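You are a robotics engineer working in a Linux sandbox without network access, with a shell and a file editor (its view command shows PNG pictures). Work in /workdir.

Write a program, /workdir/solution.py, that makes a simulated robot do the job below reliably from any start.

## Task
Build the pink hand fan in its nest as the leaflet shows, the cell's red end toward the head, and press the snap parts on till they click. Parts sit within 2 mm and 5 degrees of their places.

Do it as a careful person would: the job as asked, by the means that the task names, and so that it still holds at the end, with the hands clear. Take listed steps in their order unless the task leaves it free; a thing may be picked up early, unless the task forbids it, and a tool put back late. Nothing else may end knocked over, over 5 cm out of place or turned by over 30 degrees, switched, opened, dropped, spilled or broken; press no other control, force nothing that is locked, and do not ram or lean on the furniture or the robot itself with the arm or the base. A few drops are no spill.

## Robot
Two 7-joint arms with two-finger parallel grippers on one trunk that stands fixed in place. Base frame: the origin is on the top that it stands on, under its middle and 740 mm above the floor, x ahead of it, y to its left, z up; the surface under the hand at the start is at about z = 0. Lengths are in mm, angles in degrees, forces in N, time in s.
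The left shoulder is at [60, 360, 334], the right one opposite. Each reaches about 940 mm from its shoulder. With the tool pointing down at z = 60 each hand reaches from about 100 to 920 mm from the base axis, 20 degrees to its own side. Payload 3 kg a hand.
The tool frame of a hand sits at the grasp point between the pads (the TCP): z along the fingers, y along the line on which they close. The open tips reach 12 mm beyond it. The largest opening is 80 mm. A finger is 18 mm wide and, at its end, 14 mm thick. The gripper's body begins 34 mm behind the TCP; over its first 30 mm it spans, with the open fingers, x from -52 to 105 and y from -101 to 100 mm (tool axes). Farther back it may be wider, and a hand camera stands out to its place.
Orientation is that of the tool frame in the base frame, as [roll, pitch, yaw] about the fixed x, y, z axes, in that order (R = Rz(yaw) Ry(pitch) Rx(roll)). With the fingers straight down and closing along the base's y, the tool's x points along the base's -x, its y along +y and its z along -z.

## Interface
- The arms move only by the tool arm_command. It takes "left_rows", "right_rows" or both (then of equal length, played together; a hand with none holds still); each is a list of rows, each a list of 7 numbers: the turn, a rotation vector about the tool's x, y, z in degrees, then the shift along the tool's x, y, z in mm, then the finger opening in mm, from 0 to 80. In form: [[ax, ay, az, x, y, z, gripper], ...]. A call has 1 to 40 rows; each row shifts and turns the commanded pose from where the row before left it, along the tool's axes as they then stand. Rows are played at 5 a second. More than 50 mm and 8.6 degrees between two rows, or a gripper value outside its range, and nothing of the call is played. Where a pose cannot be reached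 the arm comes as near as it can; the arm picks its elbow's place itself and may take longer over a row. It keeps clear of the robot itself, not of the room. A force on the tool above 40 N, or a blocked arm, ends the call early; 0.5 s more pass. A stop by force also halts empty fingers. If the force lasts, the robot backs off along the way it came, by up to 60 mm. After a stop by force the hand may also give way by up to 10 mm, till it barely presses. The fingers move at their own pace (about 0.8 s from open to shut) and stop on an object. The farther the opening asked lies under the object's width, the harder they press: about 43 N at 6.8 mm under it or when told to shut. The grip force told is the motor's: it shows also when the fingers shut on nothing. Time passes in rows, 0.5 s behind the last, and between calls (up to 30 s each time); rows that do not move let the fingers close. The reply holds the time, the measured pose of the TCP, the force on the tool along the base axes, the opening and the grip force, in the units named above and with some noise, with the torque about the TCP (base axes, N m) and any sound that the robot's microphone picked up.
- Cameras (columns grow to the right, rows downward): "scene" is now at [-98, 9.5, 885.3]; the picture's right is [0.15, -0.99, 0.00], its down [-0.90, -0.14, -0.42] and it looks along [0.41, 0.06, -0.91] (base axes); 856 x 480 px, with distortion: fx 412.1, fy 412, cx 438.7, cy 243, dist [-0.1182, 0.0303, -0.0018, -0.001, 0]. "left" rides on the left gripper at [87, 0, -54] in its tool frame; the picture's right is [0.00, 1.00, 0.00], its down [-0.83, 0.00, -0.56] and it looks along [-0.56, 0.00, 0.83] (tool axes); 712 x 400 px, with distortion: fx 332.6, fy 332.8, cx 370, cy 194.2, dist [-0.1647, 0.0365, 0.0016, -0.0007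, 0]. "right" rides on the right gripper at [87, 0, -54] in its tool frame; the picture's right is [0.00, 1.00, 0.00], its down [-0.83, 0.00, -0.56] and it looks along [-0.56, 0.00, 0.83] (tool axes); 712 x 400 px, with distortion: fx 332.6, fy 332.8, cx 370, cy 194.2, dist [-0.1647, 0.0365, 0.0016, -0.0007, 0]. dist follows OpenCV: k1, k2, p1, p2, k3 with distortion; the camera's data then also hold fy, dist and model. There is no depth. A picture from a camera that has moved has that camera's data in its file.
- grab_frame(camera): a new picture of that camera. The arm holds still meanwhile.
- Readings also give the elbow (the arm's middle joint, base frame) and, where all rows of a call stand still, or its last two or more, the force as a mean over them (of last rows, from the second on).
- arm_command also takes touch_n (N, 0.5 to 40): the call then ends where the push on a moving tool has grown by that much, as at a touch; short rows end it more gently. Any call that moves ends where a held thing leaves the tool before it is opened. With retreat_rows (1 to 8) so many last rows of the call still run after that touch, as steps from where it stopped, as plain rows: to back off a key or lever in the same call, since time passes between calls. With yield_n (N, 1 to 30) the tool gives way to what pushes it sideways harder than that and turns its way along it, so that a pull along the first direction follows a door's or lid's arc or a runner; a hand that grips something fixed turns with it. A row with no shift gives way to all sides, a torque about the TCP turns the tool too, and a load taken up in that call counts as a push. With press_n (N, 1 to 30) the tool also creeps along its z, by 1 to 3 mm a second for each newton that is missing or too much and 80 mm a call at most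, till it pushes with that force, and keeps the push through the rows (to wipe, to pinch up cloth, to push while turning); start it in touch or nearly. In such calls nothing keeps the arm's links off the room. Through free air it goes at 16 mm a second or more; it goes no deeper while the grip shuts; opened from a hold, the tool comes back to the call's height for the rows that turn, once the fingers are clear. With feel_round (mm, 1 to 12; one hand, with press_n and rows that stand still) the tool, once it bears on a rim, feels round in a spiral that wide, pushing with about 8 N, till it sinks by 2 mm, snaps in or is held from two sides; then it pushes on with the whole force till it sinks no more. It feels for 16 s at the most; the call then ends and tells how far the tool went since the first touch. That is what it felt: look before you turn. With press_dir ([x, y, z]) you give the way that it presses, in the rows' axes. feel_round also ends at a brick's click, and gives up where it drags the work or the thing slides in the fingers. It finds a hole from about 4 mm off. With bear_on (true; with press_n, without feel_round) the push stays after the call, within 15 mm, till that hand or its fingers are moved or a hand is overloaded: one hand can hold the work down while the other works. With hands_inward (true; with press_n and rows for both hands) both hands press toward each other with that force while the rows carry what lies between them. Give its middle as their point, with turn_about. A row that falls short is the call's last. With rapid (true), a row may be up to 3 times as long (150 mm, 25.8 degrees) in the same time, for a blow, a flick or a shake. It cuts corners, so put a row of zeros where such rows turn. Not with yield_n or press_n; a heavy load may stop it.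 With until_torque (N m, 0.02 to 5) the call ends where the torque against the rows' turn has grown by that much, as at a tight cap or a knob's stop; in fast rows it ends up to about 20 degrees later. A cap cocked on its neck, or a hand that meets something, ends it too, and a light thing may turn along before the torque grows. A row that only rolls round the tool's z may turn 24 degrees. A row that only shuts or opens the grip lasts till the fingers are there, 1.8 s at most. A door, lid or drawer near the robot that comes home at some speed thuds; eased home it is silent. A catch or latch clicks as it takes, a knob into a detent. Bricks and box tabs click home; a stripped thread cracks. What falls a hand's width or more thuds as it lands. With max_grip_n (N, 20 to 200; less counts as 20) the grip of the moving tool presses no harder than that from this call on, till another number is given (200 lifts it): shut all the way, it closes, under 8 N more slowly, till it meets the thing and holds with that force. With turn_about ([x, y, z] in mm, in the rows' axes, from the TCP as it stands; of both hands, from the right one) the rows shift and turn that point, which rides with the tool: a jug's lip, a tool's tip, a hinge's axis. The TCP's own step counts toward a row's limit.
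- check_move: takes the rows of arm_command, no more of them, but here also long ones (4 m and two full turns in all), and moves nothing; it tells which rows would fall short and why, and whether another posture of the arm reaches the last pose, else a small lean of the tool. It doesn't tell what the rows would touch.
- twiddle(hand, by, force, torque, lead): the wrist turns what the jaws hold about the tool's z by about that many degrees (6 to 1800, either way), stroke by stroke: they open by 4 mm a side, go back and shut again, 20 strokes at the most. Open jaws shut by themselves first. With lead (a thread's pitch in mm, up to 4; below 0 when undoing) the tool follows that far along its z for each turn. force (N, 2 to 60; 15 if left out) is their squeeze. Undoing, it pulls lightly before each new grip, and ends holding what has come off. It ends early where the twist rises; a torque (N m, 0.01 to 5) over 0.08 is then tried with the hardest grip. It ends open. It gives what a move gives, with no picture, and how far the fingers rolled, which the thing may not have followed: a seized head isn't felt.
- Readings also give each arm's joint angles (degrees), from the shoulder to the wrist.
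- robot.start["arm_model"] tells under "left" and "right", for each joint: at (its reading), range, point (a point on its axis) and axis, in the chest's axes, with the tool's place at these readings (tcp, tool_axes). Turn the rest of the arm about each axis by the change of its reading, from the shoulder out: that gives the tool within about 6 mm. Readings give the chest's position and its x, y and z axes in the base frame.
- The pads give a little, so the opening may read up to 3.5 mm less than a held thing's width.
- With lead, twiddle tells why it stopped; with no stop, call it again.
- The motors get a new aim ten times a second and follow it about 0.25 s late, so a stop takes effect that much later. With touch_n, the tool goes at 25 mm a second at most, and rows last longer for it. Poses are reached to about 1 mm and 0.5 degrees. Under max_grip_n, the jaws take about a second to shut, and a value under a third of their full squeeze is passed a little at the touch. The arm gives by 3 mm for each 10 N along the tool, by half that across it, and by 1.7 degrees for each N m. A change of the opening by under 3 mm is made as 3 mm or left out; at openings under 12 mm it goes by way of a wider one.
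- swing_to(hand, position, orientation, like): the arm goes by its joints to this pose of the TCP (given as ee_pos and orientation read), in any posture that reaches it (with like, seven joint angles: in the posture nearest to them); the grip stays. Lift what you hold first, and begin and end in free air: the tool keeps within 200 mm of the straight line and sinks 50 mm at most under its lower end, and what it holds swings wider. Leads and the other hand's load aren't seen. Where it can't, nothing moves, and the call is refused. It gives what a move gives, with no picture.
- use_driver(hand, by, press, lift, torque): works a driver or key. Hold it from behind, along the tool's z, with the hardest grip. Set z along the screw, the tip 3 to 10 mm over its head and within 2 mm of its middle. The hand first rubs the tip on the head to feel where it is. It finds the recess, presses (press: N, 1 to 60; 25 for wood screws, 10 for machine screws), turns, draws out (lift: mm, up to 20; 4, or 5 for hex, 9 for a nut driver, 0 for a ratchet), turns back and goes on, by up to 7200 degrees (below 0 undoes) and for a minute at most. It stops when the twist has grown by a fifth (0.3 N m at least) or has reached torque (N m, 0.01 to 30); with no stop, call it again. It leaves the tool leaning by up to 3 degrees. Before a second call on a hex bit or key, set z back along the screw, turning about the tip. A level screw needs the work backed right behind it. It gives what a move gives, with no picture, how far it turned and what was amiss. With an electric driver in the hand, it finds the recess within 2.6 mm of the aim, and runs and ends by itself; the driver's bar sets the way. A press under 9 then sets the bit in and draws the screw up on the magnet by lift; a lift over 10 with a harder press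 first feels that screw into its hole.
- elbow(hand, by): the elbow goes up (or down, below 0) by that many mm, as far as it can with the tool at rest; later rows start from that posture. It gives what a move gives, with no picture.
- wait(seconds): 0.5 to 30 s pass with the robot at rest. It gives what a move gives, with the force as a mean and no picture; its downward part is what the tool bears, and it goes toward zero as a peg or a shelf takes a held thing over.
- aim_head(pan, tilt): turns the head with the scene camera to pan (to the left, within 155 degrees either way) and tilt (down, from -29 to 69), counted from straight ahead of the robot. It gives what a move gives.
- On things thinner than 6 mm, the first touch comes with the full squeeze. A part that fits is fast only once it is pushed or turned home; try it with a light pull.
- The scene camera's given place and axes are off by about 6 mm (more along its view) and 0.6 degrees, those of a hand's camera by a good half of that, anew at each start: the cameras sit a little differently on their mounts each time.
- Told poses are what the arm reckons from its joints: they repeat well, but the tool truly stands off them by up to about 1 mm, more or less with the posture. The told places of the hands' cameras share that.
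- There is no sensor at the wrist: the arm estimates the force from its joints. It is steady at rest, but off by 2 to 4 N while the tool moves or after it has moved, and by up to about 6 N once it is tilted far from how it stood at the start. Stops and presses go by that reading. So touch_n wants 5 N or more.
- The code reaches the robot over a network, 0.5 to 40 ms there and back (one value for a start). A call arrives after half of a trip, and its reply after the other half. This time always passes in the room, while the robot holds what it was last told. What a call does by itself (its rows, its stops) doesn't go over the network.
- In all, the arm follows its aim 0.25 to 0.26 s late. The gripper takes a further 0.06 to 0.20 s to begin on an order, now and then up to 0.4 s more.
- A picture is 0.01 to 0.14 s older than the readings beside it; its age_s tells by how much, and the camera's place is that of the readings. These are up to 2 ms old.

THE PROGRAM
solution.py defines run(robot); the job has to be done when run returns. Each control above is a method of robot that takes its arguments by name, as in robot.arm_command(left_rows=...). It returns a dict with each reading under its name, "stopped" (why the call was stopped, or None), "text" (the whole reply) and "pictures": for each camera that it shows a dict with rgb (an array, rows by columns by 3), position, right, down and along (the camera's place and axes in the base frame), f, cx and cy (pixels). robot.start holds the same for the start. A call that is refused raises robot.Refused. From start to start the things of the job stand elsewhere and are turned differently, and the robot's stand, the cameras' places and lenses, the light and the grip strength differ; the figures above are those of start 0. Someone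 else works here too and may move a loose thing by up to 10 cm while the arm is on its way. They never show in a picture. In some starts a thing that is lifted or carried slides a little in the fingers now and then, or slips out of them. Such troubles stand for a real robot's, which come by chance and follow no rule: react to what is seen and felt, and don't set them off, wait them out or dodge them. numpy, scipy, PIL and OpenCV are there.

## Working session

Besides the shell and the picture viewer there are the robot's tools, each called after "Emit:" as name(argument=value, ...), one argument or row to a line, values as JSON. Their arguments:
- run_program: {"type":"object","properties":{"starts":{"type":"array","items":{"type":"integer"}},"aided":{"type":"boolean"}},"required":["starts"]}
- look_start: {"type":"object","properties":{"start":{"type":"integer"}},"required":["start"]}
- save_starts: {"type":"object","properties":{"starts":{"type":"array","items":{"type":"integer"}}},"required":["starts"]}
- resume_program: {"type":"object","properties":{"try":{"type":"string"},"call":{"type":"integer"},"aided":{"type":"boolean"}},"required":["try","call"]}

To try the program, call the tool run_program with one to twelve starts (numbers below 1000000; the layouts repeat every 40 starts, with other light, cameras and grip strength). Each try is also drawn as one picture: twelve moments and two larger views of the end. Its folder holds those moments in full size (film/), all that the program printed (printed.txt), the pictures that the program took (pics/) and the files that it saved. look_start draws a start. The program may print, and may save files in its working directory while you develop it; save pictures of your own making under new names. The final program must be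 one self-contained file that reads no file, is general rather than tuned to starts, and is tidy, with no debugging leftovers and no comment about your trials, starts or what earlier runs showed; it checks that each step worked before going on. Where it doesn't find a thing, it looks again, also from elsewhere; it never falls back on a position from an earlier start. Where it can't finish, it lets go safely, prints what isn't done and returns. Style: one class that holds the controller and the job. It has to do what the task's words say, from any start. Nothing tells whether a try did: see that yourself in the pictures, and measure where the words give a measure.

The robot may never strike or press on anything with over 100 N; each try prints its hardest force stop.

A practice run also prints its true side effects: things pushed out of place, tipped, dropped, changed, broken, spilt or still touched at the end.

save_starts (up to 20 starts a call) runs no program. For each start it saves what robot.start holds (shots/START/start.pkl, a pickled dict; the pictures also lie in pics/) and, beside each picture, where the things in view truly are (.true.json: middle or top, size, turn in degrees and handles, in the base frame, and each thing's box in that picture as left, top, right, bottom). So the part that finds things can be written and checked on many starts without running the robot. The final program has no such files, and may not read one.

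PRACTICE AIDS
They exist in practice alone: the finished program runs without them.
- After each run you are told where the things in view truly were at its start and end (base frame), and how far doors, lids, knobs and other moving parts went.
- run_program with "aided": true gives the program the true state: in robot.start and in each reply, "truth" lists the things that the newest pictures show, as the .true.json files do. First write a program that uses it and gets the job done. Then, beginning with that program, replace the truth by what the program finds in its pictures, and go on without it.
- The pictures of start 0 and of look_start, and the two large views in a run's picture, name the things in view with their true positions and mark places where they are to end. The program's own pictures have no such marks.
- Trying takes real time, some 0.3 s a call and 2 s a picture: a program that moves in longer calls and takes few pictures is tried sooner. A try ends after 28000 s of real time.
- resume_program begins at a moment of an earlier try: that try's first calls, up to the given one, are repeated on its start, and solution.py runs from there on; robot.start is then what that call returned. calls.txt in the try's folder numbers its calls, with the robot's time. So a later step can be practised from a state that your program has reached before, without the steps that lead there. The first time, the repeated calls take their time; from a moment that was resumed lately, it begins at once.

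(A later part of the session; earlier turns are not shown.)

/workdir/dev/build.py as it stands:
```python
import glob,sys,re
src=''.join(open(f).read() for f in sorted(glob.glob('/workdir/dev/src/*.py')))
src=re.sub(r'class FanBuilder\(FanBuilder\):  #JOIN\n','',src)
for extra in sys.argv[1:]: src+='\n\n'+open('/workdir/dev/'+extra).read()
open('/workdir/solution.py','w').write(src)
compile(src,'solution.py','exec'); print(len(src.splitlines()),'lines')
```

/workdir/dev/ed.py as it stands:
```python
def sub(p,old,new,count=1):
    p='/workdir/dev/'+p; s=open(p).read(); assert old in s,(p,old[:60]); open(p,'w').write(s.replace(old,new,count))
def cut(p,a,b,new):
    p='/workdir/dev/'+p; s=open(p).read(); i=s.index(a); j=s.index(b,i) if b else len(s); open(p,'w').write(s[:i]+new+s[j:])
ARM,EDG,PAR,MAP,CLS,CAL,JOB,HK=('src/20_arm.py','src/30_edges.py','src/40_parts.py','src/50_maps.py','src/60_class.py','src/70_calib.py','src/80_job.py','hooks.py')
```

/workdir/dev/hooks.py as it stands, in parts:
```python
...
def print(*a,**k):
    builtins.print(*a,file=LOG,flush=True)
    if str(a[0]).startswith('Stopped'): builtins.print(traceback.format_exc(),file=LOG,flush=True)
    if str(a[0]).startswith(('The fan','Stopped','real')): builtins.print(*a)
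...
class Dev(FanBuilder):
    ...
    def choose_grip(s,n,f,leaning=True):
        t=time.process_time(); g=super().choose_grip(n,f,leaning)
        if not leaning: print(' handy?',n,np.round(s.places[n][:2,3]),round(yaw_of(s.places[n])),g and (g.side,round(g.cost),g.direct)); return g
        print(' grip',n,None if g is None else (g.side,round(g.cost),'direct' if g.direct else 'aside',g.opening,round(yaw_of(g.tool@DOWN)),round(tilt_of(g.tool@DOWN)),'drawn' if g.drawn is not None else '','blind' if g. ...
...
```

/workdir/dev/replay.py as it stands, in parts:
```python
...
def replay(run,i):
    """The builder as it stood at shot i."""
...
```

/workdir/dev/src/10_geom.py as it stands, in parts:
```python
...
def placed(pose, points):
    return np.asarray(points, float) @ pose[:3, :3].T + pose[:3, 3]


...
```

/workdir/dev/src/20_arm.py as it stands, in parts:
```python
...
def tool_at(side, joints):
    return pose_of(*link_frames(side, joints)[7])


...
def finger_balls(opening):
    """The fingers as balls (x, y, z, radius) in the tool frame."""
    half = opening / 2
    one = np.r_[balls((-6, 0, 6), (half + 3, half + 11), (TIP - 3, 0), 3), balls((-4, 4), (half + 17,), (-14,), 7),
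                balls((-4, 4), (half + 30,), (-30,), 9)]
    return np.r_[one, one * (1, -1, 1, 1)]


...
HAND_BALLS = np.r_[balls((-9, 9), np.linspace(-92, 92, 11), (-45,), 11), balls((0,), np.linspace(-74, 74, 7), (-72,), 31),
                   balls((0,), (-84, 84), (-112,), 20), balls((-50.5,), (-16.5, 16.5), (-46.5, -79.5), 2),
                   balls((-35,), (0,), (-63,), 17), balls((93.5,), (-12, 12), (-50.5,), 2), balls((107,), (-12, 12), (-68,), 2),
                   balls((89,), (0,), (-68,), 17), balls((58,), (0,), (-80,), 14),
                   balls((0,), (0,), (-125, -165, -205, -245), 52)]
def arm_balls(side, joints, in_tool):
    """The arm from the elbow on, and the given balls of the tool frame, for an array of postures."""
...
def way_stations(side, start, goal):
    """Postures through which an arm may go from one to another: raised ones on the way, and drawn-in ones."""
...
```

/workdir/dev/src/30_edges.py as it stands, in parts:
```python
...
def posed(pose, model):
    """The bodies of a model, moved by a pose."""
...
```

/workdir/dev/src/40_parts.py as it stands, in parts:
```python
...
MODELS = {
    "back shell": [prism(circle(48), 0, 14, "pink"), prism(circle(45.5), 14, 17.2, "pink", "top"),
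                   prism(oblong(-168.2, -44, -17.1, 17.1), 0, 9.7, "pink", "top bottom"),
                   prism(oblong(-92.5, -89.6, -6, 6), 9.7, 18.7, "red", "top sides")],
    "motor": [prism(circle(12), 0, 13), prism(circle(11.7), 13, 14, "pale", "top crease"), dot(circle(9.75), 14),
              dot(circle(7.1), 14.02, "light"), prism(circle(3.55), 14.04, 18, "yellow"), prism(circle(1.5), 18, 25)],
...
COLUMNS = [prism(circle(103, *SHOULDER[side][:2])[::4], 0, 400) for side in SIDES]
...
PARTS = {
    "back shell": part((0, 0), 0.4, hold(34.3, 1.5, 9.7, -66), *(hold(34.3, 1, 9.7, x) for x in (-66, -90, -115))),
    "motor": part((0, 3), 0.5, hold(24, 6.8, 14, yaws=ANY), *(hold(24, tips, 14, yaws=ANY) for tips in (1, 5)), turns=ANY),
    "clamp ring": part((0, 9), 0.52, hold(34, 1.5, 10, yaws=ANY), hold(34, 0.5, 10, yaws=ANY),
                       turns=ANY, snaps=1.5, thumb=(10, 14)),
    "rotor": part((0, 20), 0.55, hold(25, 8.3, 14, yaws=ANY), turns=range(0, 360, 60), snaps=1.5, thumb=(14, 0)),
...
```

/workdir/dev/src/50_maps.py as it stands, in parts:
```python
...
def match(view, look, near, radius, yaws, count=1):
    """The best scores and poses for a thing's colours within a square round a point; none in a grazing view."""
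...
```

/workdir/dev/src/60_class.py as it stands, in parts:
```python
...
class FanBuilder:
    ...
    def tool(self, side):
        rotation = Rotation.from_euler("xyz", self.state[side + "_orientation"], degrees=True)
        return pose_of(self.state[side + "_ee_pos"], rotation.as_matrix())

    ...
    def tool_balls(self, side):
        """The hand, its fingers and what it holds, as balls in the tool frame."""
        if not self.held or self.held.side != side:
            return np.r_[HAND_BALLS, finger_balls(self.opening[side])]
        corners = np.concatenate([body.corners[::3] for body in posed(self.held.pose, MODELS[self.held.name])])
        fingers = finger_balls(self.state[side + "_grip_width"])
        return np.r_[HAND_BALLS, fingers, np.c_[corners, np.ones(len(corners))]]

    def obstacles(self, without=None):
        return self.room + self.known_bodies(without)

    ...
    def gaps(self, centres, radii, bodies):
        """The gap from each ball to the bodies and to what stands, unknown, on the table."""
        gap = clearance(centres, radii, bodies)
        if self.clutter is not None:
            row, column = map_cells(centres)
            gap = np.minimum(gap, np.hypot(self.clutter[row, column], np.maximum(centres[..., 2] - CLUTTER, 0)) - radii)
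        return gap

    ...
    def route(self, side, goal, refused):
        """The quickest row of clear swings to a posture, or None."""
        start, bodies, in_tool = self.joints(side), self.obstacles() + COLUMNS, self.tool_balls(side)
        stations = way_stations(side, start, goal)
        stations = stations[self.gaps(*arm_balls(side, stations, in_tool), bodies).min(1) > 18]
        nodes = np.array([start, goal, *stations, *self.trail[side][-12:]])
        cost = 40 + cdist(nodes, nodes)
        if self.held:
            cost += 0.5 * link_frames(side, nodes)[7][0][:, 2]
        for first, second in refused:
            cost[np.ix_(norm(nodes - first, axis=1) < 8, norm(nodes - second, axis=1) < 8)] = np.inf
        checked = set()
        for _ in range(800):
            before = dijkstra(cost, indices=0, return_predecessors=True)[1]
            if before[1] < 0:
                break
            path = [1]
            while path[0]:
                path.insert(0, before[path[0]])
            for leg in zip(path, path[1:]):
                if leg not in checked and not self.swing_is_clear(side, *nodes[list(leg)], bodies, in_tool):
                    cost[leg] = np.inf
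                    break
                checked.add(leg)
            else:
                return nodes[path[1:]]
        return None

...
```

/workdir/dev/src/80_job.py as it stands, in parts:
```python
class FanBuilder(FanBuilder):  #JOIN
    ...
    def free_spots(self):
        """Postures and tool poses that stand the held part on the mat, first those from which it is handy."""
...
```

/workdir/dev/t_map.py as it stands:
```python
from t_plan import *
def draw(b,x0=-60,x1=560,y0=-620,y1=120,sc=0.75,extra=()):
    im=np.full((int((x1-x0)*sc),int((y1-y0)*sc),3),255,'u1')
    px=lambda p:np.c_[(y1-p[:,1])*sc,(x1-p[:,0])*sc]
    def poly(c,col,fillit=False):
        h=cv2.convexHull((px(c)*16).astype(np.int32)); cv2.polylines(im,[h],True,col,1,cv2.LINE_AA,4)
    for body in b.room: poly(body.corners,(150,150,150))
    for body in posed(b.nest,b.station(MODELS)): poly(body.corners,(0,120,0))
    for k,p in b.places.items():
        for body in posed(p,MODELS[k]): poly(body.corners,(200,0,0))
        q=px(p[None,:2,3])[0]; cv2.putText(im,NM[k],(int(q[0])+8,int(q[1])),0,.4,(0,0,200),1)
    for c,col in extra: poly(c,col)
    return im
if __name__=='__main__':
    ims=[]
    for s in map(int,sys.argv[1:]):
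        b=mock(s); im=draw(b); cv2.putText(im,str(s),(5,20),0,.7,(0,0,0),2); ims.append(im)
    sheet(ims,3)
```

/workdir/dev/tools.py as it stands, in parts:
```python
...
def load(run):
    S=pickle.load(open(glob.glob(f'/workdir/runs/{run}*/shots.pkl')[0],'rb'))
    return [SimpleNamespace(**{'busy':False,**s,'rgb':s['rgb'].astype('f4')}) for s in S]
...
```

```bash
cd /workdir; dev/tl 037 284 "===== cell" 75 190; dev/sm 037 6
```

```text
===== cell 295 414.9
 grip cell ('right', 122, 'direct', 33, -90, 0, '', '', '', [11, 5, 0, 166, 0, 9, 101]) 0.1
 fit cell [ 393.58 -295.72    0.  ] -90 tilt 0 1.0 108
 grip cell ('right', 38, 'direct', 33, -90, 0, '', '', '', [11, 5, 0, 166, 0, 9, 101]) 0.1
 gripped [-0.22 -0.03  0.06  0.34] ('TRUE', [0.8, -0.3, 9.6], 35, 0)
 take True 309 16.5 32.3
  route right [187.  31.  83.] 3 0 0.8
 slide True [ 0.  0. -0.] [0.48 0.49 0.49 0.49] ('TRUE', [-0.0, -0.8, 10.3], 35, 0)
 fan [ 0.09  0.06 -0.03  0.06] [0.3  0.51 0.45]
 lower 5.2 [[0.3, -0.2, -0.1], [0.2, -0.5, -0.1], [0.5, 0.0, 8.2]] [-2.3 -0.9 -0.2] 319
 press True 5.2/-0 5.2/5 4.2/4 2.5/2 2.5/5 0.6/2 0.4/-1 [ 0.46 -0.17]
 insert True ([187.0, 30.0, 24.0], [11.0, 36.0], -90.0, 35)
===== switch board 328 455.2
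 grip switch board ('left', 111, 'direct', 27, -96, 0, '', '', '', [61, 26, 1, 128, -1, 26, -33]) 0.2
 fit switch board [ 309.73 -119.64    0.  ] -97 tilt 0 0.9 75
 grip switch board ('left', 47, 'direct', 27, -97, 0, '', '', '', [61, 26, 1, 128, -1, 26, -33]) 0.1
 gripped [-0.12  0.09 -0.1   0.26] ('TRUE', [3.3, 0.8, 5.5], 1, 0)
 take True 344 11.1 32.3
 slide True [ 0.  0. -0.] [0.57 0.58 0.6  0.6 ] ('TRUE', [2.6, -0.3, 5.4], 0, 0)
 fan [-0.18  0.11  0.36 -0.04] [ 0.3  -0.8  -0.08]
 lower -0.3 [[0.1, 0.3, 0.1], [-0.3, 0.4, 0.7], [-0.3, 0.1, 2.7]] [-0.1  0.6  1.8] 353
 press False -0.4/5 -0.4/8 -0.4/12 -0.4/16 -0.3/2 [-0.17  0.51]
 insert True ([241.0, 29.0, 34.0], [24.0, 44.0], -89.0, 0)
===== handle shell 360 494.7
 grip handle shell ('right', 551, 'aside', 49, 41, 10, '', '', '', [58, 29, 29, 132, -21, 16, 61]) 4.5
 fit handle shell [ 44.36 191.77   0.  ] 41 tilt 0 0.94 85
 grip handle shell ('right', 496, 'aside', 49, 41, 10, '', '', '', [58, 29, 28, 132, -21, 16, 61]) 2.5
 grip handle shell ('right', 523, 'aside', 49, -139, 10, '', '', '', [58, 29, 28, 132, -21, 16, -119]) 3.6
  route right [ 51. 184.  70.] None 0 0.8
 grip handle shell ('right', 557, 'aside', 49, 41, 16, '', '', '', [65, 27, 20, 133, -59, 11, 97]) 4.8
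 fit handle shell [ 44.32 191.64  -0.  ] 41 tilt 0 0.94 85
 grip handle shell ('right', 543, 'aside', 49, 41, 16, '', '', '', [65, 27, 20, 133, -59, 11, 97]) 4.2
 take True 381 34.2 32.3
 handy? handle shell [214. 180.] 45 ('right', 52, np.True_)
  swing right [248.  30.  72.] [ 60.  13.   4. 150.  -2.  16.  66.] [-1. -0.  3.  0.  0. -2. -3.] stopped (right hand): the force on the tool passed its limit at 49 N (the readings are from 
  STOP 382 swing_to stopped (right hand): the force on the tool passed its limit at 49 N (the readings are from after the stop); the commanded pose is now the measured one
 handy? handle shell [239. 180.] 0 ('right', 47, np.True_)
 lower 6.0 [[0.5, -0.1, -0.8], [-0.1, -0.4, 0.4], [0.8, -0.5, 14.0]] [-0.8 -0.8 -1.7] 390
 aside handle shell True [239.55 179.99  -0.18]
 grip handle shell ('right', 34, 'direct', 49, 0, 0, '', '', '', [73, 29, -1, 123, 1, 29, 71]) 0.2
 fit handle shell [223.42 180.15   0.01] -1 tilt 0 0.83 75
 grip handle shell ('right', 15, 'direct', 49, -1, 0, '', '', '', [72, 28, 1, 124, -1, 28, 75]) 0.1
 fit handle shell [223.45 180.11   0.01] -1 tilt 0 0.79 71
 grip handle shell ('right', 15, 'direct', 49, -1, 0, '', '', '', [72, 28, 1, 124, -1, 28, 75]) 0.1
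 gripped [ 0.23 -0.05 -0.1  -0.11] ('TRUE', [1.1, 0.1, 7.3], 0, 0)
 take True 409 33.5 32.3
 slide True [ 0. -0.  0.] [0.72 0.72 0.72 0.72] ('TRUE', [1.3, -0.6, 7.3], 0, 0)
 fan [ 0.04 -0.09 -0.04  0.04] [0. 0. 0.]
 lower 20.8 [[-0.3, -0.0, -0.2], [-0.3, 0.2, -0.2]] [-0.6 -2.8  0.2] 414
 slide True [ 0. -0.  0.] [0.71 0.71 0.71 0.71] ('TRUE', [1.6, -0.7, 7.6], 0, 0)
 fan [0.04 0.07 0.37 0.04] [0. 0. 0.]
 lower 18.3 [[0.2, -0.7, 0.2], [-0.0, 1.0, 2.8], [-0.1, 1.2, 7.3]] [-2.  -0.5 -1.3] 422
 slide True [ 0.32 -0.29 -2.25] [0.38 0.47 0.6  0.61] ('TRUE', [0.6, -0.1, 8.0], 2, 0)
 fan [-0.15 -0.13  0.17  0.06] [0. 0. 0.]
 lower 20.1 [[-0.0, -0.5, -0.3], [0.2, -0.2, 0.1], [-0.6, 0.4, 3.1]] [-2.2 -0.6  0.1] 429
 insert False ([204.0, 28.0, 78.0], [67.0, 88.0], -90.0, 2)
 handy? handle shell [239. 180.] 0 ('right', 18, np.True_)
 lower 0.2 [[-1.0, 0.4, -0.2], [0.2, -0.2, -0.5], [0.2, 0.1, 8.2]] [-1.5 -1.5 -0.7] 437
 aside handle shell True [239.09 180.43  -0.2 ]
 grip handle shell ('right', 17, 'direct', 49, 0, 0, '', '', '', [73, 29, -1, 122, 1, 29, 71]) 0.1
 fit handle shell [238.47 180.54   0.01] 0 tilt 0 0.87 78
 grip handle shell ('right', 15, 'direct', 49, 0, 0, '', '', '', [73, 29, -1, 122, 2, 29, 71]) 0.1
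 gripped [-0.03 -0.11 -0.1   0.05] ('TRUE', [0.3, -0.4, 7.6], 0, 0)
 take True 452 33.5 32.3
 slide True [ 0.  0. -0.] [0.69 0.69 0.69 0.69] ('TRUE', [-0.1, -0.5, 7.7], 0, 0)
 fan [ 0.19 -0.19 -0.02  0.02] [0. 0. 0.]
 lower 20.2 [[-0.3, -0.3, 0.6], [-0.3, -0.0, -0.5], [-1.4, 0.7, 3.2]] [-0.7  0.4 -0.6] 458
 slide True [ 0.  0. -0.] [0.66 0.66 0.66 0.66] ('TRUE', [-0.3, 0.1, 7.9], 0, 0)
 fan [-0.   -0.34 -0.2  -0.03] [0. 0. 0.]
 lower 20.0 [[-0.2, 0.0, 0.1], [-0.1, -0.5, -0.7], [-1.4, -0.5, 3.0]] [-1.6 -0.9 -1.5] 465
 slide True [ 0.  0. -0.] [0.61 0.61 0.61 0.64] ('TRUE', [-0.2, -0.1, 7.8], 0, 0)
 fan [ 0.18 -0.15 -0.   -0.02] [0. 0. 0.]
 lower 19.8 [[0.1, -0.2, -0.3], [0.2, -0.2, -0.2], [-1.5, 0.6, 2.8]] [-2.1 -2.  -0.3] 472
 insert False ([205.0, 30.0, 78.0], [69.0, 87.0], -90.0, 0)
 handy? handle shell [239. 180.] 0 ('right', 15, np.True_)
## 037_start267
  route left [313. 466. 163.] None 0 0.3
  REFUSED swing_to left [438. 305.  69.]
  REFUSED swing_to left [464. 294.  82.]
 unsure back shell True
  REFUSED swing_to left [346. 430.  73.]
 search -> True
## 037_start276
 search -> True
 take False 112 38.6 0.1
  REFUSED swing_to right [413. -20.  82.]
  REFUSED swing_to right [ 396. -114.   93.]
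  HEARD snap 408
## 037_start277
## 037_start278
## 037_start279
  STOP 94 swing_to stopped : the held thing left the tool
 insert False ([309.0, -9.0, 27.0], [17.0, 37.0], -79.0, 0)
 grip back shell None 0.5
  REFUSED swing_to left [  19. -194.   63.]
  REFUSED swing_to left [  23. -184.   61.]
  STOP 297 arm_command stopped in row 4 : the arm was blocked (arm near the robot's body)
## 037_start280
  REFUSED swing_to right [296.  80. 102.]
  REFUSED swing_to right [319.  -6.  80.]
## 037_start281
  REFUSED swing_to left [334. 472. 111.]
 slide False [-0. -0.  0.] [0.3 0.3 0.3 0.3] ('TRUE', [1.0, -0.2, 14.2], 0, 37)
 slide False [-0. -0.  0.] [0.3 0.3 0.3 0.3] ('TRUE', [1.0, -0.3, 14.2], 0, 37)
 slide False [-0. -0.  0.] [0.29 0.29 0.29 0.29] ('TRUE', [1.0, -0.2, 14.2], 0, 37)
 insert False ([412.0, 430.0, 87.0], [80.0, 94.0], -93.0, 0)
  route left [ 65. 178.  63.] None 0 0.8
## 037_start282
  REFUSED swing_to right [233. 330.  87.]
  HEARD thud 380
  STOP 380 swing_to stopped : the held thing left the tool
 insert False ([493.0, -144.0, 5.0], [0.0, 9.0], 82.0, 0)
  HEARD snap 425
## 037_start283
## 037_start284
  route left [507. 344.  87.] None 0 0.9
  route right [ 51. 184.  70.] None 0 0.8
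  STOP 382 swing_to stopped : the force on the tool passed its limit at 49 N 
 insert False ([204.0, 28.0, 78.0], [67.0, 88.0], -90.0, 2)
 insert False ([205.0, 30.0, 78.0], [69.0, 87.0], -90.0, 0)
 insert False ([205.0, 30.0, 79.0], [70.0, 88.0], -90.0, 0)
## 037_start285
 grip back shell None 0.3
  REFUSED swing_to left [305. 330.  86.]
## 037_start286
 search -> True
  REFUSED swing_to right [ 533. -386.  286.]
  REFUSED swing_to right [ 481. -534.  162.]
  REFUSED swing_to left [  95. -210.   59.]
  REFUSED swing_to left [  90. -209.   59.]
  REFUSED swing_to left [  95. -210.   68.]
```

```bash
cd /workdir && python - <<'E'
import glob,re,collections
import numpy as np
D=collections.defaultdict(list)
for f in sorted(glob.glob('runs/03[2367]_start*/log.txt')+glob.glob('runs/02[567]_start*/log.txt')):
    name=None
    for l in open(f):
        if l.startswith('====='): name=' '.join(l.split()[1:-2])
        m=re.match(r' slide (\w+) \[(.*?)\] \[(.*?)\]',l)
        if m: D[name].append((float(m[3].split()[-1]),m[1],f.split('/')[1]))
for n,v in D.items():
    v.sort(); print(n,len(v),np.percentile([x[0] for x in v],[5,50]).round(2),v[:5])
E
grep -n "def follow" -A32 dev/src/30_edges.py; grep -n "def finger_balls" -B14 -A22 dev/src/20_arm.py; grep -n "def clearance" -A16 dev/src/*.py;  grep -n "^def prism" -A18 dev/src/*.py; grep -n "^def solid" -A8 dev/src/*.py; dev/tl 037 281 "===== rotor" 22
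```

```text
back shell 86 [0.5  0.68] [(0.43, 'True', '037_start281'), (0.47, 'True', '032_start212'), (0.49, 'True', '026_start157'), (0.5, 'True', '025_start108'), (0.5, 'True', '026_start157')]
motor 82 [0.55 0.71] [(0.51, 'True', '025_start107'), (0.53, 'True', '037_start281'), (0.54, 'True', '027_start147'), (0.55, 'True', '027_start133'), (0.55, 'True', '037_start267')]
clamp ring 81 [0.55 0.75] [(0.4, 'True', '032_start212'), (0.48, 'True', '025_start81'), (0.53, 'True', '027_start147'), (0.54, 'True', '037_start267'), (0.55, 'True', '032_start219')]
rotor 88 [0.22 0.66] [(0.21, 'False', '026_start126'), (0.21, 'False', '026_start126'), (0.21, 'False', '026_start126'), (0.22, 'False', '026_start159'), (0.22, 'False', '026_start159')]
front guard 79 [0.44 0.75] [(0.41, 'True', '026_start126'), (0.41, 'True', '032_start211'), (0.43, 'True', '033_start236'), (0.43, 'True', '037_start286'), (0.44, 'True', '026_start145')]
badge 78 [0.43 0.64] [(0.41, 'True', '025_start111'), (0.42, 'True', '027_start174'), (0.42, 'True', '032_start208'), (0.43, 'True', '027_start130'), (0.43, 'True', '033_start226')]
cell 79 [0.47 0.69] [(0.43, 'True', '032_start202'), (0.45, 'True', '025_start111'), (0.46, 'True', '033_start224'), (0.47, 'True', '032_start211'), (0.47, 'True', '033_start234')]
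switch board 76 [0.67 0.81] [(0.6, 'True', '037_start284'), (0.63, 'True', '026_start127'), (0.65, 'True', '027_start129'), (0.67, 'True', '025_start111'), (0.67, 'True', '026_start126')]
handle shell 130 [0.56 0.66] [(0.49, 'True', '033_start223'), (0.5, 'True', '026_start157'), (0.51, 'True', '026_start140'), (0.53, 'True', '026_start127'), (0.53, 'True', '032_start211')]
push button 71 [0.4  0.55] [(0.34, 'True', '026_start155'), (0.35, 'True', '026_start153'), (0.38, 'True', '025_start111'), (0.39, 'True', '036_start274'), (0.4, 'True', '033_start229')]
190:def follow(before, after, model, moves):
191-    """How well each of some moves takes the edges of a model, given in the camera's frame, from one view to another."""
192-    first, second = edge_field(before), edge_field(after)
193-    rows, columns = np.nonzero(norm(first, axis=2) > 0.4)
194-    pixels = (np.c_[columns, rows] - before.centre) / before.focal
195-    rays = np.c_[cv2.undistortPoints(pixels[:, None], np.eye(3), np.asarray(before.dist, float))[:, 0], np.ones(len(rows))]
196-    depth = np.min([entry(body.planes - (0, 0, 0, 0.9), rays) for body in model], 0)
197-    depth[np.min([entry(body.planes, rays) for body in before.covers], 0) < depth + 3] = np.inf
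198-    keep = np.flatnonzero(np.isfinite(depth))
199-    keep = keep[::1 + len(keep) // 1200]
200-    points, wanted = rays[keep] * depth[keep, None], first[rows[keep], columns[keep]]
201-    pixels = project(after, np.array([placed(move, points) for move in moves])).astype(np.float32)
202-    return (cv2.remap(second, pixels, None, cv2.INTER_LINEAR) * wanted).sum((1, 2)) / (wanted ** 2).sum()
55-    return found[((found > LOWEST + margin) & (found < HIGHEST - margin)).all(1)]
56-
57-
58-def strain(joints):
59-    """How awkward postures are: near a limit, with the elbow swung aside or with the wrist turned over."""
60-    room = np.minimum(joints - LOWEST, HIGHEST - joints)
61-    swivel = np.abs(joints[..., 2]) * (0.3 + np.abs(joints[..., 1]) / 60)
62-    return 4 * np.clip(12 - room, 0, None).sum(-1) + swivel + 0.5 * np.abs(joints[..., 4])
63-
64-
65-def balls(xs, ys, zs, radius):
66-    return np.array([[x, y, z, radius] for x in xs for y in ys for z in zs], float)
67-
68-
69:def finger_balls(opening):
70-    """The fingers as balls (x, y, z, radius) in the tool frame."""
71-    half = opening / 2
72-    one = np.r_[balls((-6, 0, 6), (half + 3, half + 11), (TIP - 3, 0), 3), balls((-4, 4), (half + 17,), (-14,), 7),
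73-                balls((-4, 4), (half + 30,), (-30,), 9)]
74-    return np.r_[one, one * (1, -1, 1, 1)]
75-
76-
77-# The gripper's body, the block at its back, the hand camera on its stalk, and the wrist.
78-HAND_BALLS = np.r_[balls((-9, 9), np.linspace(-92, 92, 11), (-45,), 11), balls((0,), np.linspace(-74, 74, 7), (-72,), 31),
79-                   balls((0,), (-84, 84), (-112,), 20), balls((-50.5,), (-16.5, 16.5), (-46.5, -79.5), 2),
80-                   balls((-35,), (0,), (-63,), 17), balls((93.5,), (-12, 12), (-50.5,), 2), balls((107,), (-12, 12), (-68,), 2),
81-                   balls((89,), (0,), (-68,), 17), balls((58,), (0,), (-80,), 14),
82-                   balls((0,), (0,), (-125, -165, -205, -245), 52)]
83-
84-
85-def arm_balls(side, joints, in_tool):
86-    """The arm from the elbow on, and the given balls of the tool frame, for an array of postures."""
87-    frames = link_frames(side, joints)
88-    elbow, wrist, (tcp, axes) = frames[3][0], frames[5][0], frames[7]
89-    across = 45 * frames[4][1][..., 1]
90-    links = [elbow + share * (wrist - elbow) for share in np.linspace(0, 1, 7)] + [wrist + across, wrist - across]
91-    centres = np.concatenate([np.stack(links, -2), tcp[..., None, :] + in_tool[:, :3] @ axes.swapaxes(-1, -2)], -2)
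dev/src/20_arm.py:95:def clearance(centres, radii, bodies):
dev/src/20_arm.py-96-    """The gap from each ball to the nearest of some convex bodies, up to 40 mm."""
dev/src/20_arm.py-97-    gap = np.full(centres.shape[:-1], 40.0)
dev/src/20_arm.py-98-    reach = np.broadcast_to(radii, gap.shape)
dev/src/20_arm.py-99-    for body in bodies:
dev/src/20_arm.py-100-        near = centres[..., 2] - reach < body.corners[:, 2].max() + 40
dev/src/20_arm.py-101-        distance = (centres[near] @ body.planes[:, :3].T + body.planes[:, 3]).max(1)
dev/src/20_arm.py-102-        gap[near] = np.minimum(gap[near], distance - reach[near])
dev/src/20_arm.py-103-    return gap
dev/src/20_arm.py-104-
dev/src/20_arm.py-105-
dev/src/20_arm.py-106-def way_stations(side, start, goal):
dev/src/20_arm.py-107-    """Postures through which an arm may go from one to another: raised ones on the way, and drawn-in ones."""
dev/src/20_arm.py-108-    stations, ends = [], [tool_at(side, start)[:3, 3], tool_at(side, goal)[:3, 3]]
dev/src/20_arm.py-109-    for share in (0, 0.25, 0.5, 0.75, 1):
dev/src/20_arm.py-110-        between = start + share * (goal - start)
dev/src/20_arm.py-111-        for rise in (0, 40, 100, 220):
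dev/src/30_edges.py:10:def prism(outline, bottom, top, tint=None, shown="top bottom sides", pose=np.eye(4)):
dev/src/30_edges.py-11-    """A convex body with points on its edges, each with the edge's direction and its two face normals.
dev/src/30_edges.py-12-
dev/src/30_edges.py-13-    shown names the edges to look for. "crease" adds the top rim where both of its faces are in view;
dev/src/30_edges.py-14-    "face" is the top rim where only the top face is.
dev/src/30_edges.py-15-    """
dev/src/30_edges.py-16-    up, edges = np.array([0, 0, 1.0]), []
dev/src/30_edges.py-17-    steps = np.c_[np.roll(outline, -1, 0) - outline, np.zeros(len(outline))]
dev/src/30_edges.py-18-    normals = np.cross(unit(steps), up)
dev/src/30_edges.py-19-    for i, (corner, step) in enumerate(zip(np.c_[outline, np.zeros(len(outline))], steps)):
dev/src/30_edges.py-20-        count = max(1, round(norm(step) / min(5, 1 + norm(step) / 8)))
dev/src/30_edges.py-21-        for point in corner + step * (np.arange(count)[:, None] + 0.5) / count:
dev/src/30_edges.py-22-            if "top" in shown or "face" in shown:
dev/src/30_edges.py-23-                edges.append([point + top * up, unit(step), normals[i], up])
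dev/src/30_edges.py-24-            if "bottom" in shown:
dev/src/30_edges.py-25-                edges.append([point + bottom * up, unit(step), normals[i], -up])
dev/src/30_edges.py-26-        if "sides" in shown:
dev/src/30_edges.py-27-            count = int(np.clip((top - bottom) / 3, 1, 16))
dev/src/30_edges.py-28-            edges += [[corner + up * (bottom + (top - bottom) * (k + 0.5) / count), up, normals[i], normals[i - 1]]
dev/src/30_edges.py:41:def solid(corners):
dev/src/30_edges.py-42-    """A convex body without edges to look for."""
dev/src/30_edges.py-43-    return SimpleNamespace(edges=np.zeros((0, 4, 3)), corners=corners, planes=hull_planes(corners), tint=None)
dev/src/30_edges.py-44-
dev/src/30_edges.py-45-
dev/src/30_edges.py-46-def posed(pose, model):
dev/src/30_edges.py-47-    """The bodies of a model, moved by a pose."""
dev/src/30_edges.py-48-    moved = []
dev/src/30_edges.py-49-    for body in model:
===== rotor 115 170.4
 grip rotor ('left', 28, 'direct', 40, -53, 0, '', '', '', [37, 11, -1, 154, 0, 15, -17]) 0.4
 fit rotor [385.76 118.77   0.  ] 47 tilt 0 0.8 158
 grip rotor ('left', 24, 'direct', 40, -53, 0, '', '', '', [37, 11, -1, 154, 0, 15, -17]) 0.3
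 gripped [ 0.02  0.13 -0.03  0.05] ('TRUE', [0.3, -0.1, 13.9], 0, 40)
 take True 128 24.2 33.4
  swing left [413. 430. 101.] [-11.  -0.  -1. 163.  -0.  18. -51.] [ 9. -0. -9.  0. -0.  0.  1.] None
 slide False [-0. -0.  0.] [0.3 0.3 0.3 0.3] ('TRUE', [1.0, -0.2, 14.2], 0, 37)
 slide False [-0. -0.  0.] [0.3 0.3 0.3 0.3] ('TRUE', [1.0, -0.3, 14.2], 0, 37)
 slide False [-0. -0.  0.] [0.29 0.29 0.29 0.29] ('TRUE', [1.0, -0.2, 14.2], 0, 37)
 insert False ([412.0, 430.0, 87.0], [80.0, 94.0], -93.0, 0)
 handy? rotor [388. 555.] 90 ('left', 29, np.True_)
 lower 0.1 [[-0.2, 0.3, 0.6], [-0.2, 0.3, 0.0], [-0.4, -0.5, 8.1]] [-1.   2.7 -0.6] 142
 aside rotor True [387.63 554.7   89.73]
 grip rotor ('left', 26, 'direct', 40, -10, 0, '', '', '', [-31, 9, 0, 159, 0, 13, -41]) 0.3
 fit rotor [386.79 554.66  -0.  ] 26 tilt 0 0.76 152
 grip rotor ('left', 27, 'direct', 40, -14, 0, '', '', '', [-31, 8, 0, 159, 0, 13, -45]) 0.4
 gripped [-0.03  0.01  0.01  0.04] ('TRUE', [-0.8, -0.3, 13.7], 0, 40)
 take True 157 24.4 33.1
  swing left [413. 431. 101.] [-12.  -0.   1. 163.  -0.  17. -51.] [-9.  0.  9. -0. -1.  0.  1.] None
 slide True [0. 0. 0.] [0.61 0.61 0.61 0.61] ('TRUE', [-0.9, 0.1, 13.4], 0, 40)
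 fan [0.28 0.3  0.3  0.01] [0.59 0.5  0.12]
```

```bash
cd /workdir && cat > /tmp/e.py <<'E'
from ed import *
sub(CLS,'''        corners = np.concatenate([body.corners[::3] for body in posed(self.held.pose, MODELS[self.held.name])])
        fingers = finger_balls(self.state[side + "_grip_width"])
        return np.r_[HAND_BALLS, fingers, np.c_[corners, np.ones(len(corners))]]
''','''        points = np.concatenate([np.r_[body.corners, body.edges[:, 0]] for body in MODELS[self.held.name]])
        points = placed(self.held.pose, points[np.unique((points / 14).round(), axis=0, return_index=True)[1]])
        fingers = finger_balls(self.state[side + "_grip_width"])
        return np.r_[HAND_BALLS, fingers, np.c_[points, np.full(len(points), 3.0)]]
''')
sub(CLS,'''        stations = way_stations(side, start, goal)
        stations = stations[self.gaps(*arm_balls(side, stations, in_tool), bodies).min(1) > 18]
        nodes = np.array([start, goal, *stations, *self.trail[side][-12:]])
''','''        stations, trail = way_stations(side, start, goal), np.array([start, *self.trail[side][-12:]])
        stations = stations[self.gaps(*arm_balls(side, stations, in_tool), bodies).min(1) > 18]
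        trail = trail[self.gaps(*arm_balls(side, trail, in_tool), bodies).min(1) > 6]
        nodes = np.array([start, goal, *stations, *trail])
''')
E
dev/ee; cat dev/replay.py; cd dev; cat > t_x.py <<'E'
from replay import *
S=load('037_start284')
for i,v in enumerate(S):
    if 'handle' in v.tag: print(i,v.tag,v.time); 
    if i>50: break
for n in PARTS:
    points = np.concatenate([np.r_[body.corners, body.edges[:, 0]] for body in MODELS[n]])
    p=points[np.unique((points / 14).round(), axis=0, return_index=True)[1]]
    print(n,len(p),cdist(points,p).min(1).max().round(1), (points.min(0)-p.min(0)).round(1),(points.max(0)-p.max(0)).round(1))
E
python t_x.py; dev/tl 037 284 "route" 1 2>/dev/null; grep -n "route right" ../runs/037_start284/log.txt; sed -n 378,392p ../runs/037_start284/calls.txt | cut -c1-200
```

```text
from t_map import *
def replay(run,i):
    """The builder as it stood at shot i."""
    S=load(run); s=int(run.split('start')[1])%40; d=pickle.load(open(f'/workdir/shots/{s}/start.pkl','rb')); b=FanBuilder(SimpleNamespace(start=d))
    i%=len(S); v=S[i]
    for side in SIDES: b.state[side+'_joint angles']=PARKED; b.nest_for[side]=v.nest
    if hasattr(v,'flat'):
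        b.room=v.room; b.leaflet=v.leaflet; b.nest_for=v.nest_for; b.flat=np.unpackbits(v.flat)[:np.prod(MAP_SHAPE)].reshape(MAP_SHAPE)>0; b.nest=v.nest; b.places=dict(v.places); b.built=list(v.built); b.fan=v.fan
        unknown=cv2.morphologyEx((~b.flat).astype(np.uint8),cv2.MORPH_OPEN,np.ones((5,5))); b.clutter=CELL*cv2.distanceTransform(1-unknown,cv2.DIST_L2,5)
        return b,S
    for k,u in enumerate(S[:i+1]):
        if u.tag=='nest' or u.held: continue
        w=S[min(k+1,i)]; b.nest=w.nest; b.places=dict(w.places); b.built=list(w.built); b.fan=w.fan
        if u.camera=='scene': b.find_room(u); b.flat=footprints()
        b.carve(u)
    b.places=dict(v.places); b.built=list(v.built); b.fan=v.fan
    return b,S
def around(b,p,r=200,sc=1.5):
    im=draw(b,p[0]-r,p[0]+r,p[1]-r,p[1]+r,sc); g=np.indices(im.shape[:2]).transpose(1,2,0)/sc
    row,col=map_cells(np.dstack([p[0]+r-g[...,0],p[1]+r-g[...,1]])); im[b.clutter[row,col]==0]//=2; return im
def why(b,name,n=8):
    G=list(b.plain_grips(name))+list(b.leaning_grips(name)); print(len(G),'grips')
    for g in sorted(G,key=lambda g:g.odd)[:n]:
        hand=np.r_[HAND_BALLS,finger_balls(g.width+9)]; P=placed(g.tool,hand[:,:3]); gap=b.gaps(P,hand[:,3],b.obstacles(name)); t=P[:,2]-hand[:,3]+10*(hand[:,2]>-20)
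        print(round(g.odd),g.width,g.tool[:3,3],g.tool[:3,2],round(gap.min(),1),hand[gap.argmin()],round(t.min(),1),[round(min(999,b.posture_for(side,[g.tool@shift(z=-HOVER),g.tool],b.obstacles(),hand)[1])) for side in SIDES])
38 hover handle shell 510.5
39 hover handle shell 530.9
40 hover handle shell 565.4
41 hover handle shell 568.3
42 gripped handle shell 576.1
43 over handle shell 581.0
44 over handle shell 587.0
45 over handle shell 595.5
46 hover handle shell 616.8
47 gripped handle shell 624.6
48 over handle shell 629.3
49 over handle shell 636.7
50 over handle shell 644.1
51 hover handle shell 664.7
back shell 88 14.4 [ 0.  -0.1  0. ] [0.  0.1 4.7]
motor 18 9.7 [-1.  -1.5  0. ] [0.  1.5 0. ]
clamp ring 17 10.6 [-1.4 -0.7  0. ] [0.  1.2 0. ]
rotor 56 10.2 [-0.1 -2.   0. ] [0.1 2.  0. ]
front guard 76 12.6 [-0.1 -0.1  0. ] [0.  0.1 8. ]
badge 16 8.7 [-0.5 -0.7  0. ] [0.  1.2 0. ]
cell 30 13.4 [ 0.  -0.4  0. ] [10.2  0.   3.2]
switch board 10 14.9 [0. 0. 0.] [0.  0.  9.5]
handle shell 41 9.9 [0. 0. 0.] [0. 0. 0.]
push button 10 6.6 [ 0.  -0.4  0. ] [0.  0.1 1. ]
106:  route right [187.  31.  83.] 3 0 0.8
128:  route right [ 51. 184.  70.] None 0 0.8
378 490.8 s arm_command
379 491.5 s arm_command
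380 492.2 s arm_command
381 493.1 s arm_command
382 494.7 s arm_command
383 500.2 s arm_command
384 502.8 s swing_to
385 504.7 s swing_to
386 507.2 s swing_to
387 509.4 s swing_to
388 510.5 s wait
389 510.5 s grab_frame
390 513.9 s arm_command
391 513.9 s check_move
392 518.3 s arm_command
```

```bash
cd /workdir && sed -i 's/np.unique((points \/ 14).round()/np.unique((points \/ 10).round()/' dev/src/60_class.py && cd dev && sed -n 106,124p src/20_arm.py && cat > t_x.py <<'E'
from replay import *
b,S=replay('037_start284',39)
n='handle shell'; v=S[39]; print(v.joints, v.tool[:3,3])
g=b.choose_grip(n,True); print(g.side,g.posture,g.cost, g.tool[:3,3])
del b.places[n]
b.held=SimpleNamespace(side=g.side,name=n,pose=inv(g.tool)@g.part,width=g.width,rest=g.rest,firm=True)
b.state[g.side+'_grip_width']=g.width; b.state[g.side+'_joint angles']=g.posture
T=g.hover; b.state[g.side+'_ee_pos']=T[:3,3]; b.state[g.side+'_orientation']=Rotation.from_matrix(T[:3,:3]).as_euler('xyz',degrees=True)
q=np.array([[60,13,4,150,-2,16,66.]])
c,r=arm_balls('right',q,b.tool_balls('right')); gp=b.gaps(c,r,b.obstacles()+COLUMNS); print('gap at hit',gp.min(),c[0,gp.argmin()], tool_at('right',q[0]).round(2))
sp=next(b.free_spots()); print(sp[0],sp[1][:3,3]); print(b.route('right',sp[0],[]))
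E
python t_x.py; grep -n "right" ../runs/037_start284/log.txt | head -40 | cut -c1-160
```

```text
def way_stations(side, start, goal):
    """Postures through which an arm may go from one to another: raised ones on the way, and drawn-in ones."""
    stations, ends = [], [tool_at(side, start)[:3, 3], tool_at(side, goal)[:3, 3]]
    for share in (0, 0.25, 0.5, 0.75, 1):
        between = start + share * (goal - start)
        for rise in (0, 40, 100, 220):
            position = ends[0] + share * (ends[1] - ends[0]) + (0, 0, rise)
            found = postures(side, pose_of(position, tool_at(side, between)[:3, :3]))
            if len(found):
                stations.append(found[np.abs(found - between).sum(1).argmin()])
    shapes = [PARKED, PARKED + (0, 0, 0, 25, 0, -35, 0)]
    for radius, height in ((330, 130), (360, 240), (400, 380), (520, 150), (520, 380)):
        found = postures(side, shift(*SHOULDER[side][:2]) @ shift(radius, 0, height) @ DOWN)
        shapes.append(found[strain(found).argmin()])
    for shape in shapes:
        for q1 in (start[0] + start[2], goal[0] + goal[2], (start[0] + start[2] + goal[0] + goal[2]) / 2, 0):
            stations += [np.r_[np.clip(q1, -150, 150), shape[1:6], q7] for q7 in (start[6], goal[6])]
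    return np.array(stations)

{'left': array([  0.2, -35. ,   0. , 100. ,  -0.1, 114.9,   0. ]), 'right': array([ 65.4,  26.7,  19.6, 133.4, -58.2,  10.5,  96.3])} [ 42.1 175.4  70.1]
right [ 58.14  28.65  28.26 132.21 -20.52  16.33  61.  ] 550.419680268491 [ 45.75 190.18  20.44]
gap at hit -6.451716857125149 [305.98  40.65  53.2 ] [[ -1.     0.     0.   246.59]
 [  0.     1.     0.02  32.27]
 [ -0.     0.02  -1.    75.08]
 [  0.     0.     0.     1.  ]]
[ 64.2   27.07   6.8  129.41   1.2   14.27  69.  ] [238.85 178.25  20.46]
[[ 70.99 -25.47   2.23 159.51   1.33  45.94  69.  ]
 [ 64.2   27.07   6.8  129.41   1.2   14.27  69.  ]]
2:calib right [ 92.58   1.54 -59.07 -26.8  -26.32  86.95] [313.49  30.19  -0.14] [0.91 1.   1.16] 65.4
10: handy? cell [ 388. -295.] -90 ('right', 127, np.True_)
14: grip switch board ('right', 197, 'aside', 21, 27, 12, '', '', '', [-1, 4, 3, 162, -12, 26, -13]) 4.8
16: grip switch board ('right', 146, 'aside', 21, 8, 12, '', '', '', [-3, 3, 5, 161, -3, 28, -3]) 1.7
18: handy? switch board [ 313. -120.] -90 ('right', 114, np.True_)
22: grip back shell ('right', 38, 'direct', 49.3, -8, 0, '', '', '', [68, 32, 2, 118, -2, 30, 79]) 0.2
24: grip back shell ('right', 17, 'direct', 49.3, -8, 0, '', '', '', [71, 32, -1, 118, 1, 30, 77]) 0.1
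101: grip cell ('right', 122, 'direct', 33, -90, 0, '', '', '', [11, 5, 0, 166, 0, 9, 101]) 0.1
103: grip cell ('right', 38, 'direct', 33, -90, 0, '', '', '', [11, 5, 0, 166, 0, 9, 101]) 0.1
106:  route right [187.  31.  83.] 3 0 0.8
124: grip handle shell ('right', 551, 'aside', 49, 41, 10, '', '', '', [58, 29, 29, 132, -21, 16, 61]) 4.5
126: grip handle shell ('right', 496, 'aside', 49, 41, 10, '', '', '', [58, 29, 28, 132, -21, 16, 61]) 2.5
127: grip handle shell ('right', 523, 'aside', 49, -139, 10, '', '', '', [58, 29, 28, 132, -21, 16, -119]) 3.6
128:  route right [ 51. 184.  70.] None 0 0.8
129: grip handle shell ('right', 557, 'aside', 49, 41, 16, '', '', '', [65, 27, 20, 133, -59, 11, 97]) 4.8
131: grip handle shell ('right', 543, 'aside', 49, 41, 16, '', '', '', [65, 27, 20, 133, -59, 11, 97]) 4.2
133: handy? handle shell [214. 180.] 45 ('right', 52, np.True_)
134:  swing right [248.  30.  72.] [ 60.  13.   4. 150.  -2.  16.  66.] [-1. -0.  3.  0.  0. -2. -3.] stopped (right hand): the force on the tool passed its lim
135:  STOP 382 swing_to stopped (right hand): the force on the tool passed its limit at 49 N (the readings are from after the stop); the commanded pose is now t
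136: handy? handle shell [239. 180.] 0 ('right', 47, np.True_)
139: grip handle shell ('right', 34, 'direct', 49, 0, 0, '', '', '', [73, 29, -1, 123, 1, 29, 71]) 0.2
141: grip handle shell ('right', 15, 'direct', 49, -1, 0, '', '', '', [72, 28, 1, 124, -1, 28, 75]) 0.1
143: grip handle shell ('right', 15, 'direct', 49, -1, 0, '', '', '', [72, 28, 1, 124, -1, 28, 75]) 0.1
156: handy? handle shell [239. 180.] 0 ('right', 18, np.True_)
159: grip handle shell ('right', 17, 'direct', 49, 0, 0, '', '', '', [73, 29, -1, 122, 1, 29, 71]) 0.1
161: grip handle shell ('right', 15, 'direct', 49, 0, 0, '', '', '', [73, 29, -1, 122, 2, 29, 71]) 0.1
174: handy? handle shell [239. 180.] 0 ('right', 15, np.True_)
177: grip handle shell ('right', 14, 'direct', 49, 0, 0, '', '', '', [73, 29, -1, 122, 1, 29, 71]) 0.1
179: grip handle shell ('right', 15, 'direct', 49, 0, 0, '', '', '', [73, 29, -1, 122, 1, 29, 71]) 0.1
192: handy? handle shell [239. 180.] 0 ('right', 16, np.True_)
195: grip handle shell ('right', 14, 'direct', 49, 0, 0, '', '', '', [73, 29, -1, 123, 1, 29, 71]) 0.2
198: grip handle shell ('right', 14, 'direct', 49, 0, 0, '', '', '', [73, 29, -1, 123, 1, 29, 71]) 0.1
211: handy? handle shell [239. 180.] 0 ('right', 16, np.True_)
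214: grip handle shell ('right', 14, 'direct', 49, 0, 0, '', '', '', [73, 29, -1, 123, 1, 29, 71]) 0.1
216: grip handle shell ('right', 14, 'direct', 49, 0, 0, '', '', '', [73, 29, -1, 123, 1, 29, 71]) 0.1
229: handy? handle shell [239. 180.] 0 ('right', 16, np.True_)
232: grip handle shell ('right', 14, 'direct', 49, 0, 0, '', '', '', [73, 29, -1, 122, 1, 29, 71]) 0.1
234: grip handle shell ('right', 15, 'direct', 49, 0, 0, '', '', '', [73, 29, -1, 122, 1, 29, 71]) 0.1
247: handy? handle shell [239. 180.] 0 ('right', 16, np.True_)
250: grip handle shell ('right', 14, 'direct', 49, 0, 0, '', '', '', [73, 29, -1, 122, 1, 29, 71]) 0.1
```

```bash
cd /workdir && python dev/build.py hooks.py
```

```text
1843 lines
```

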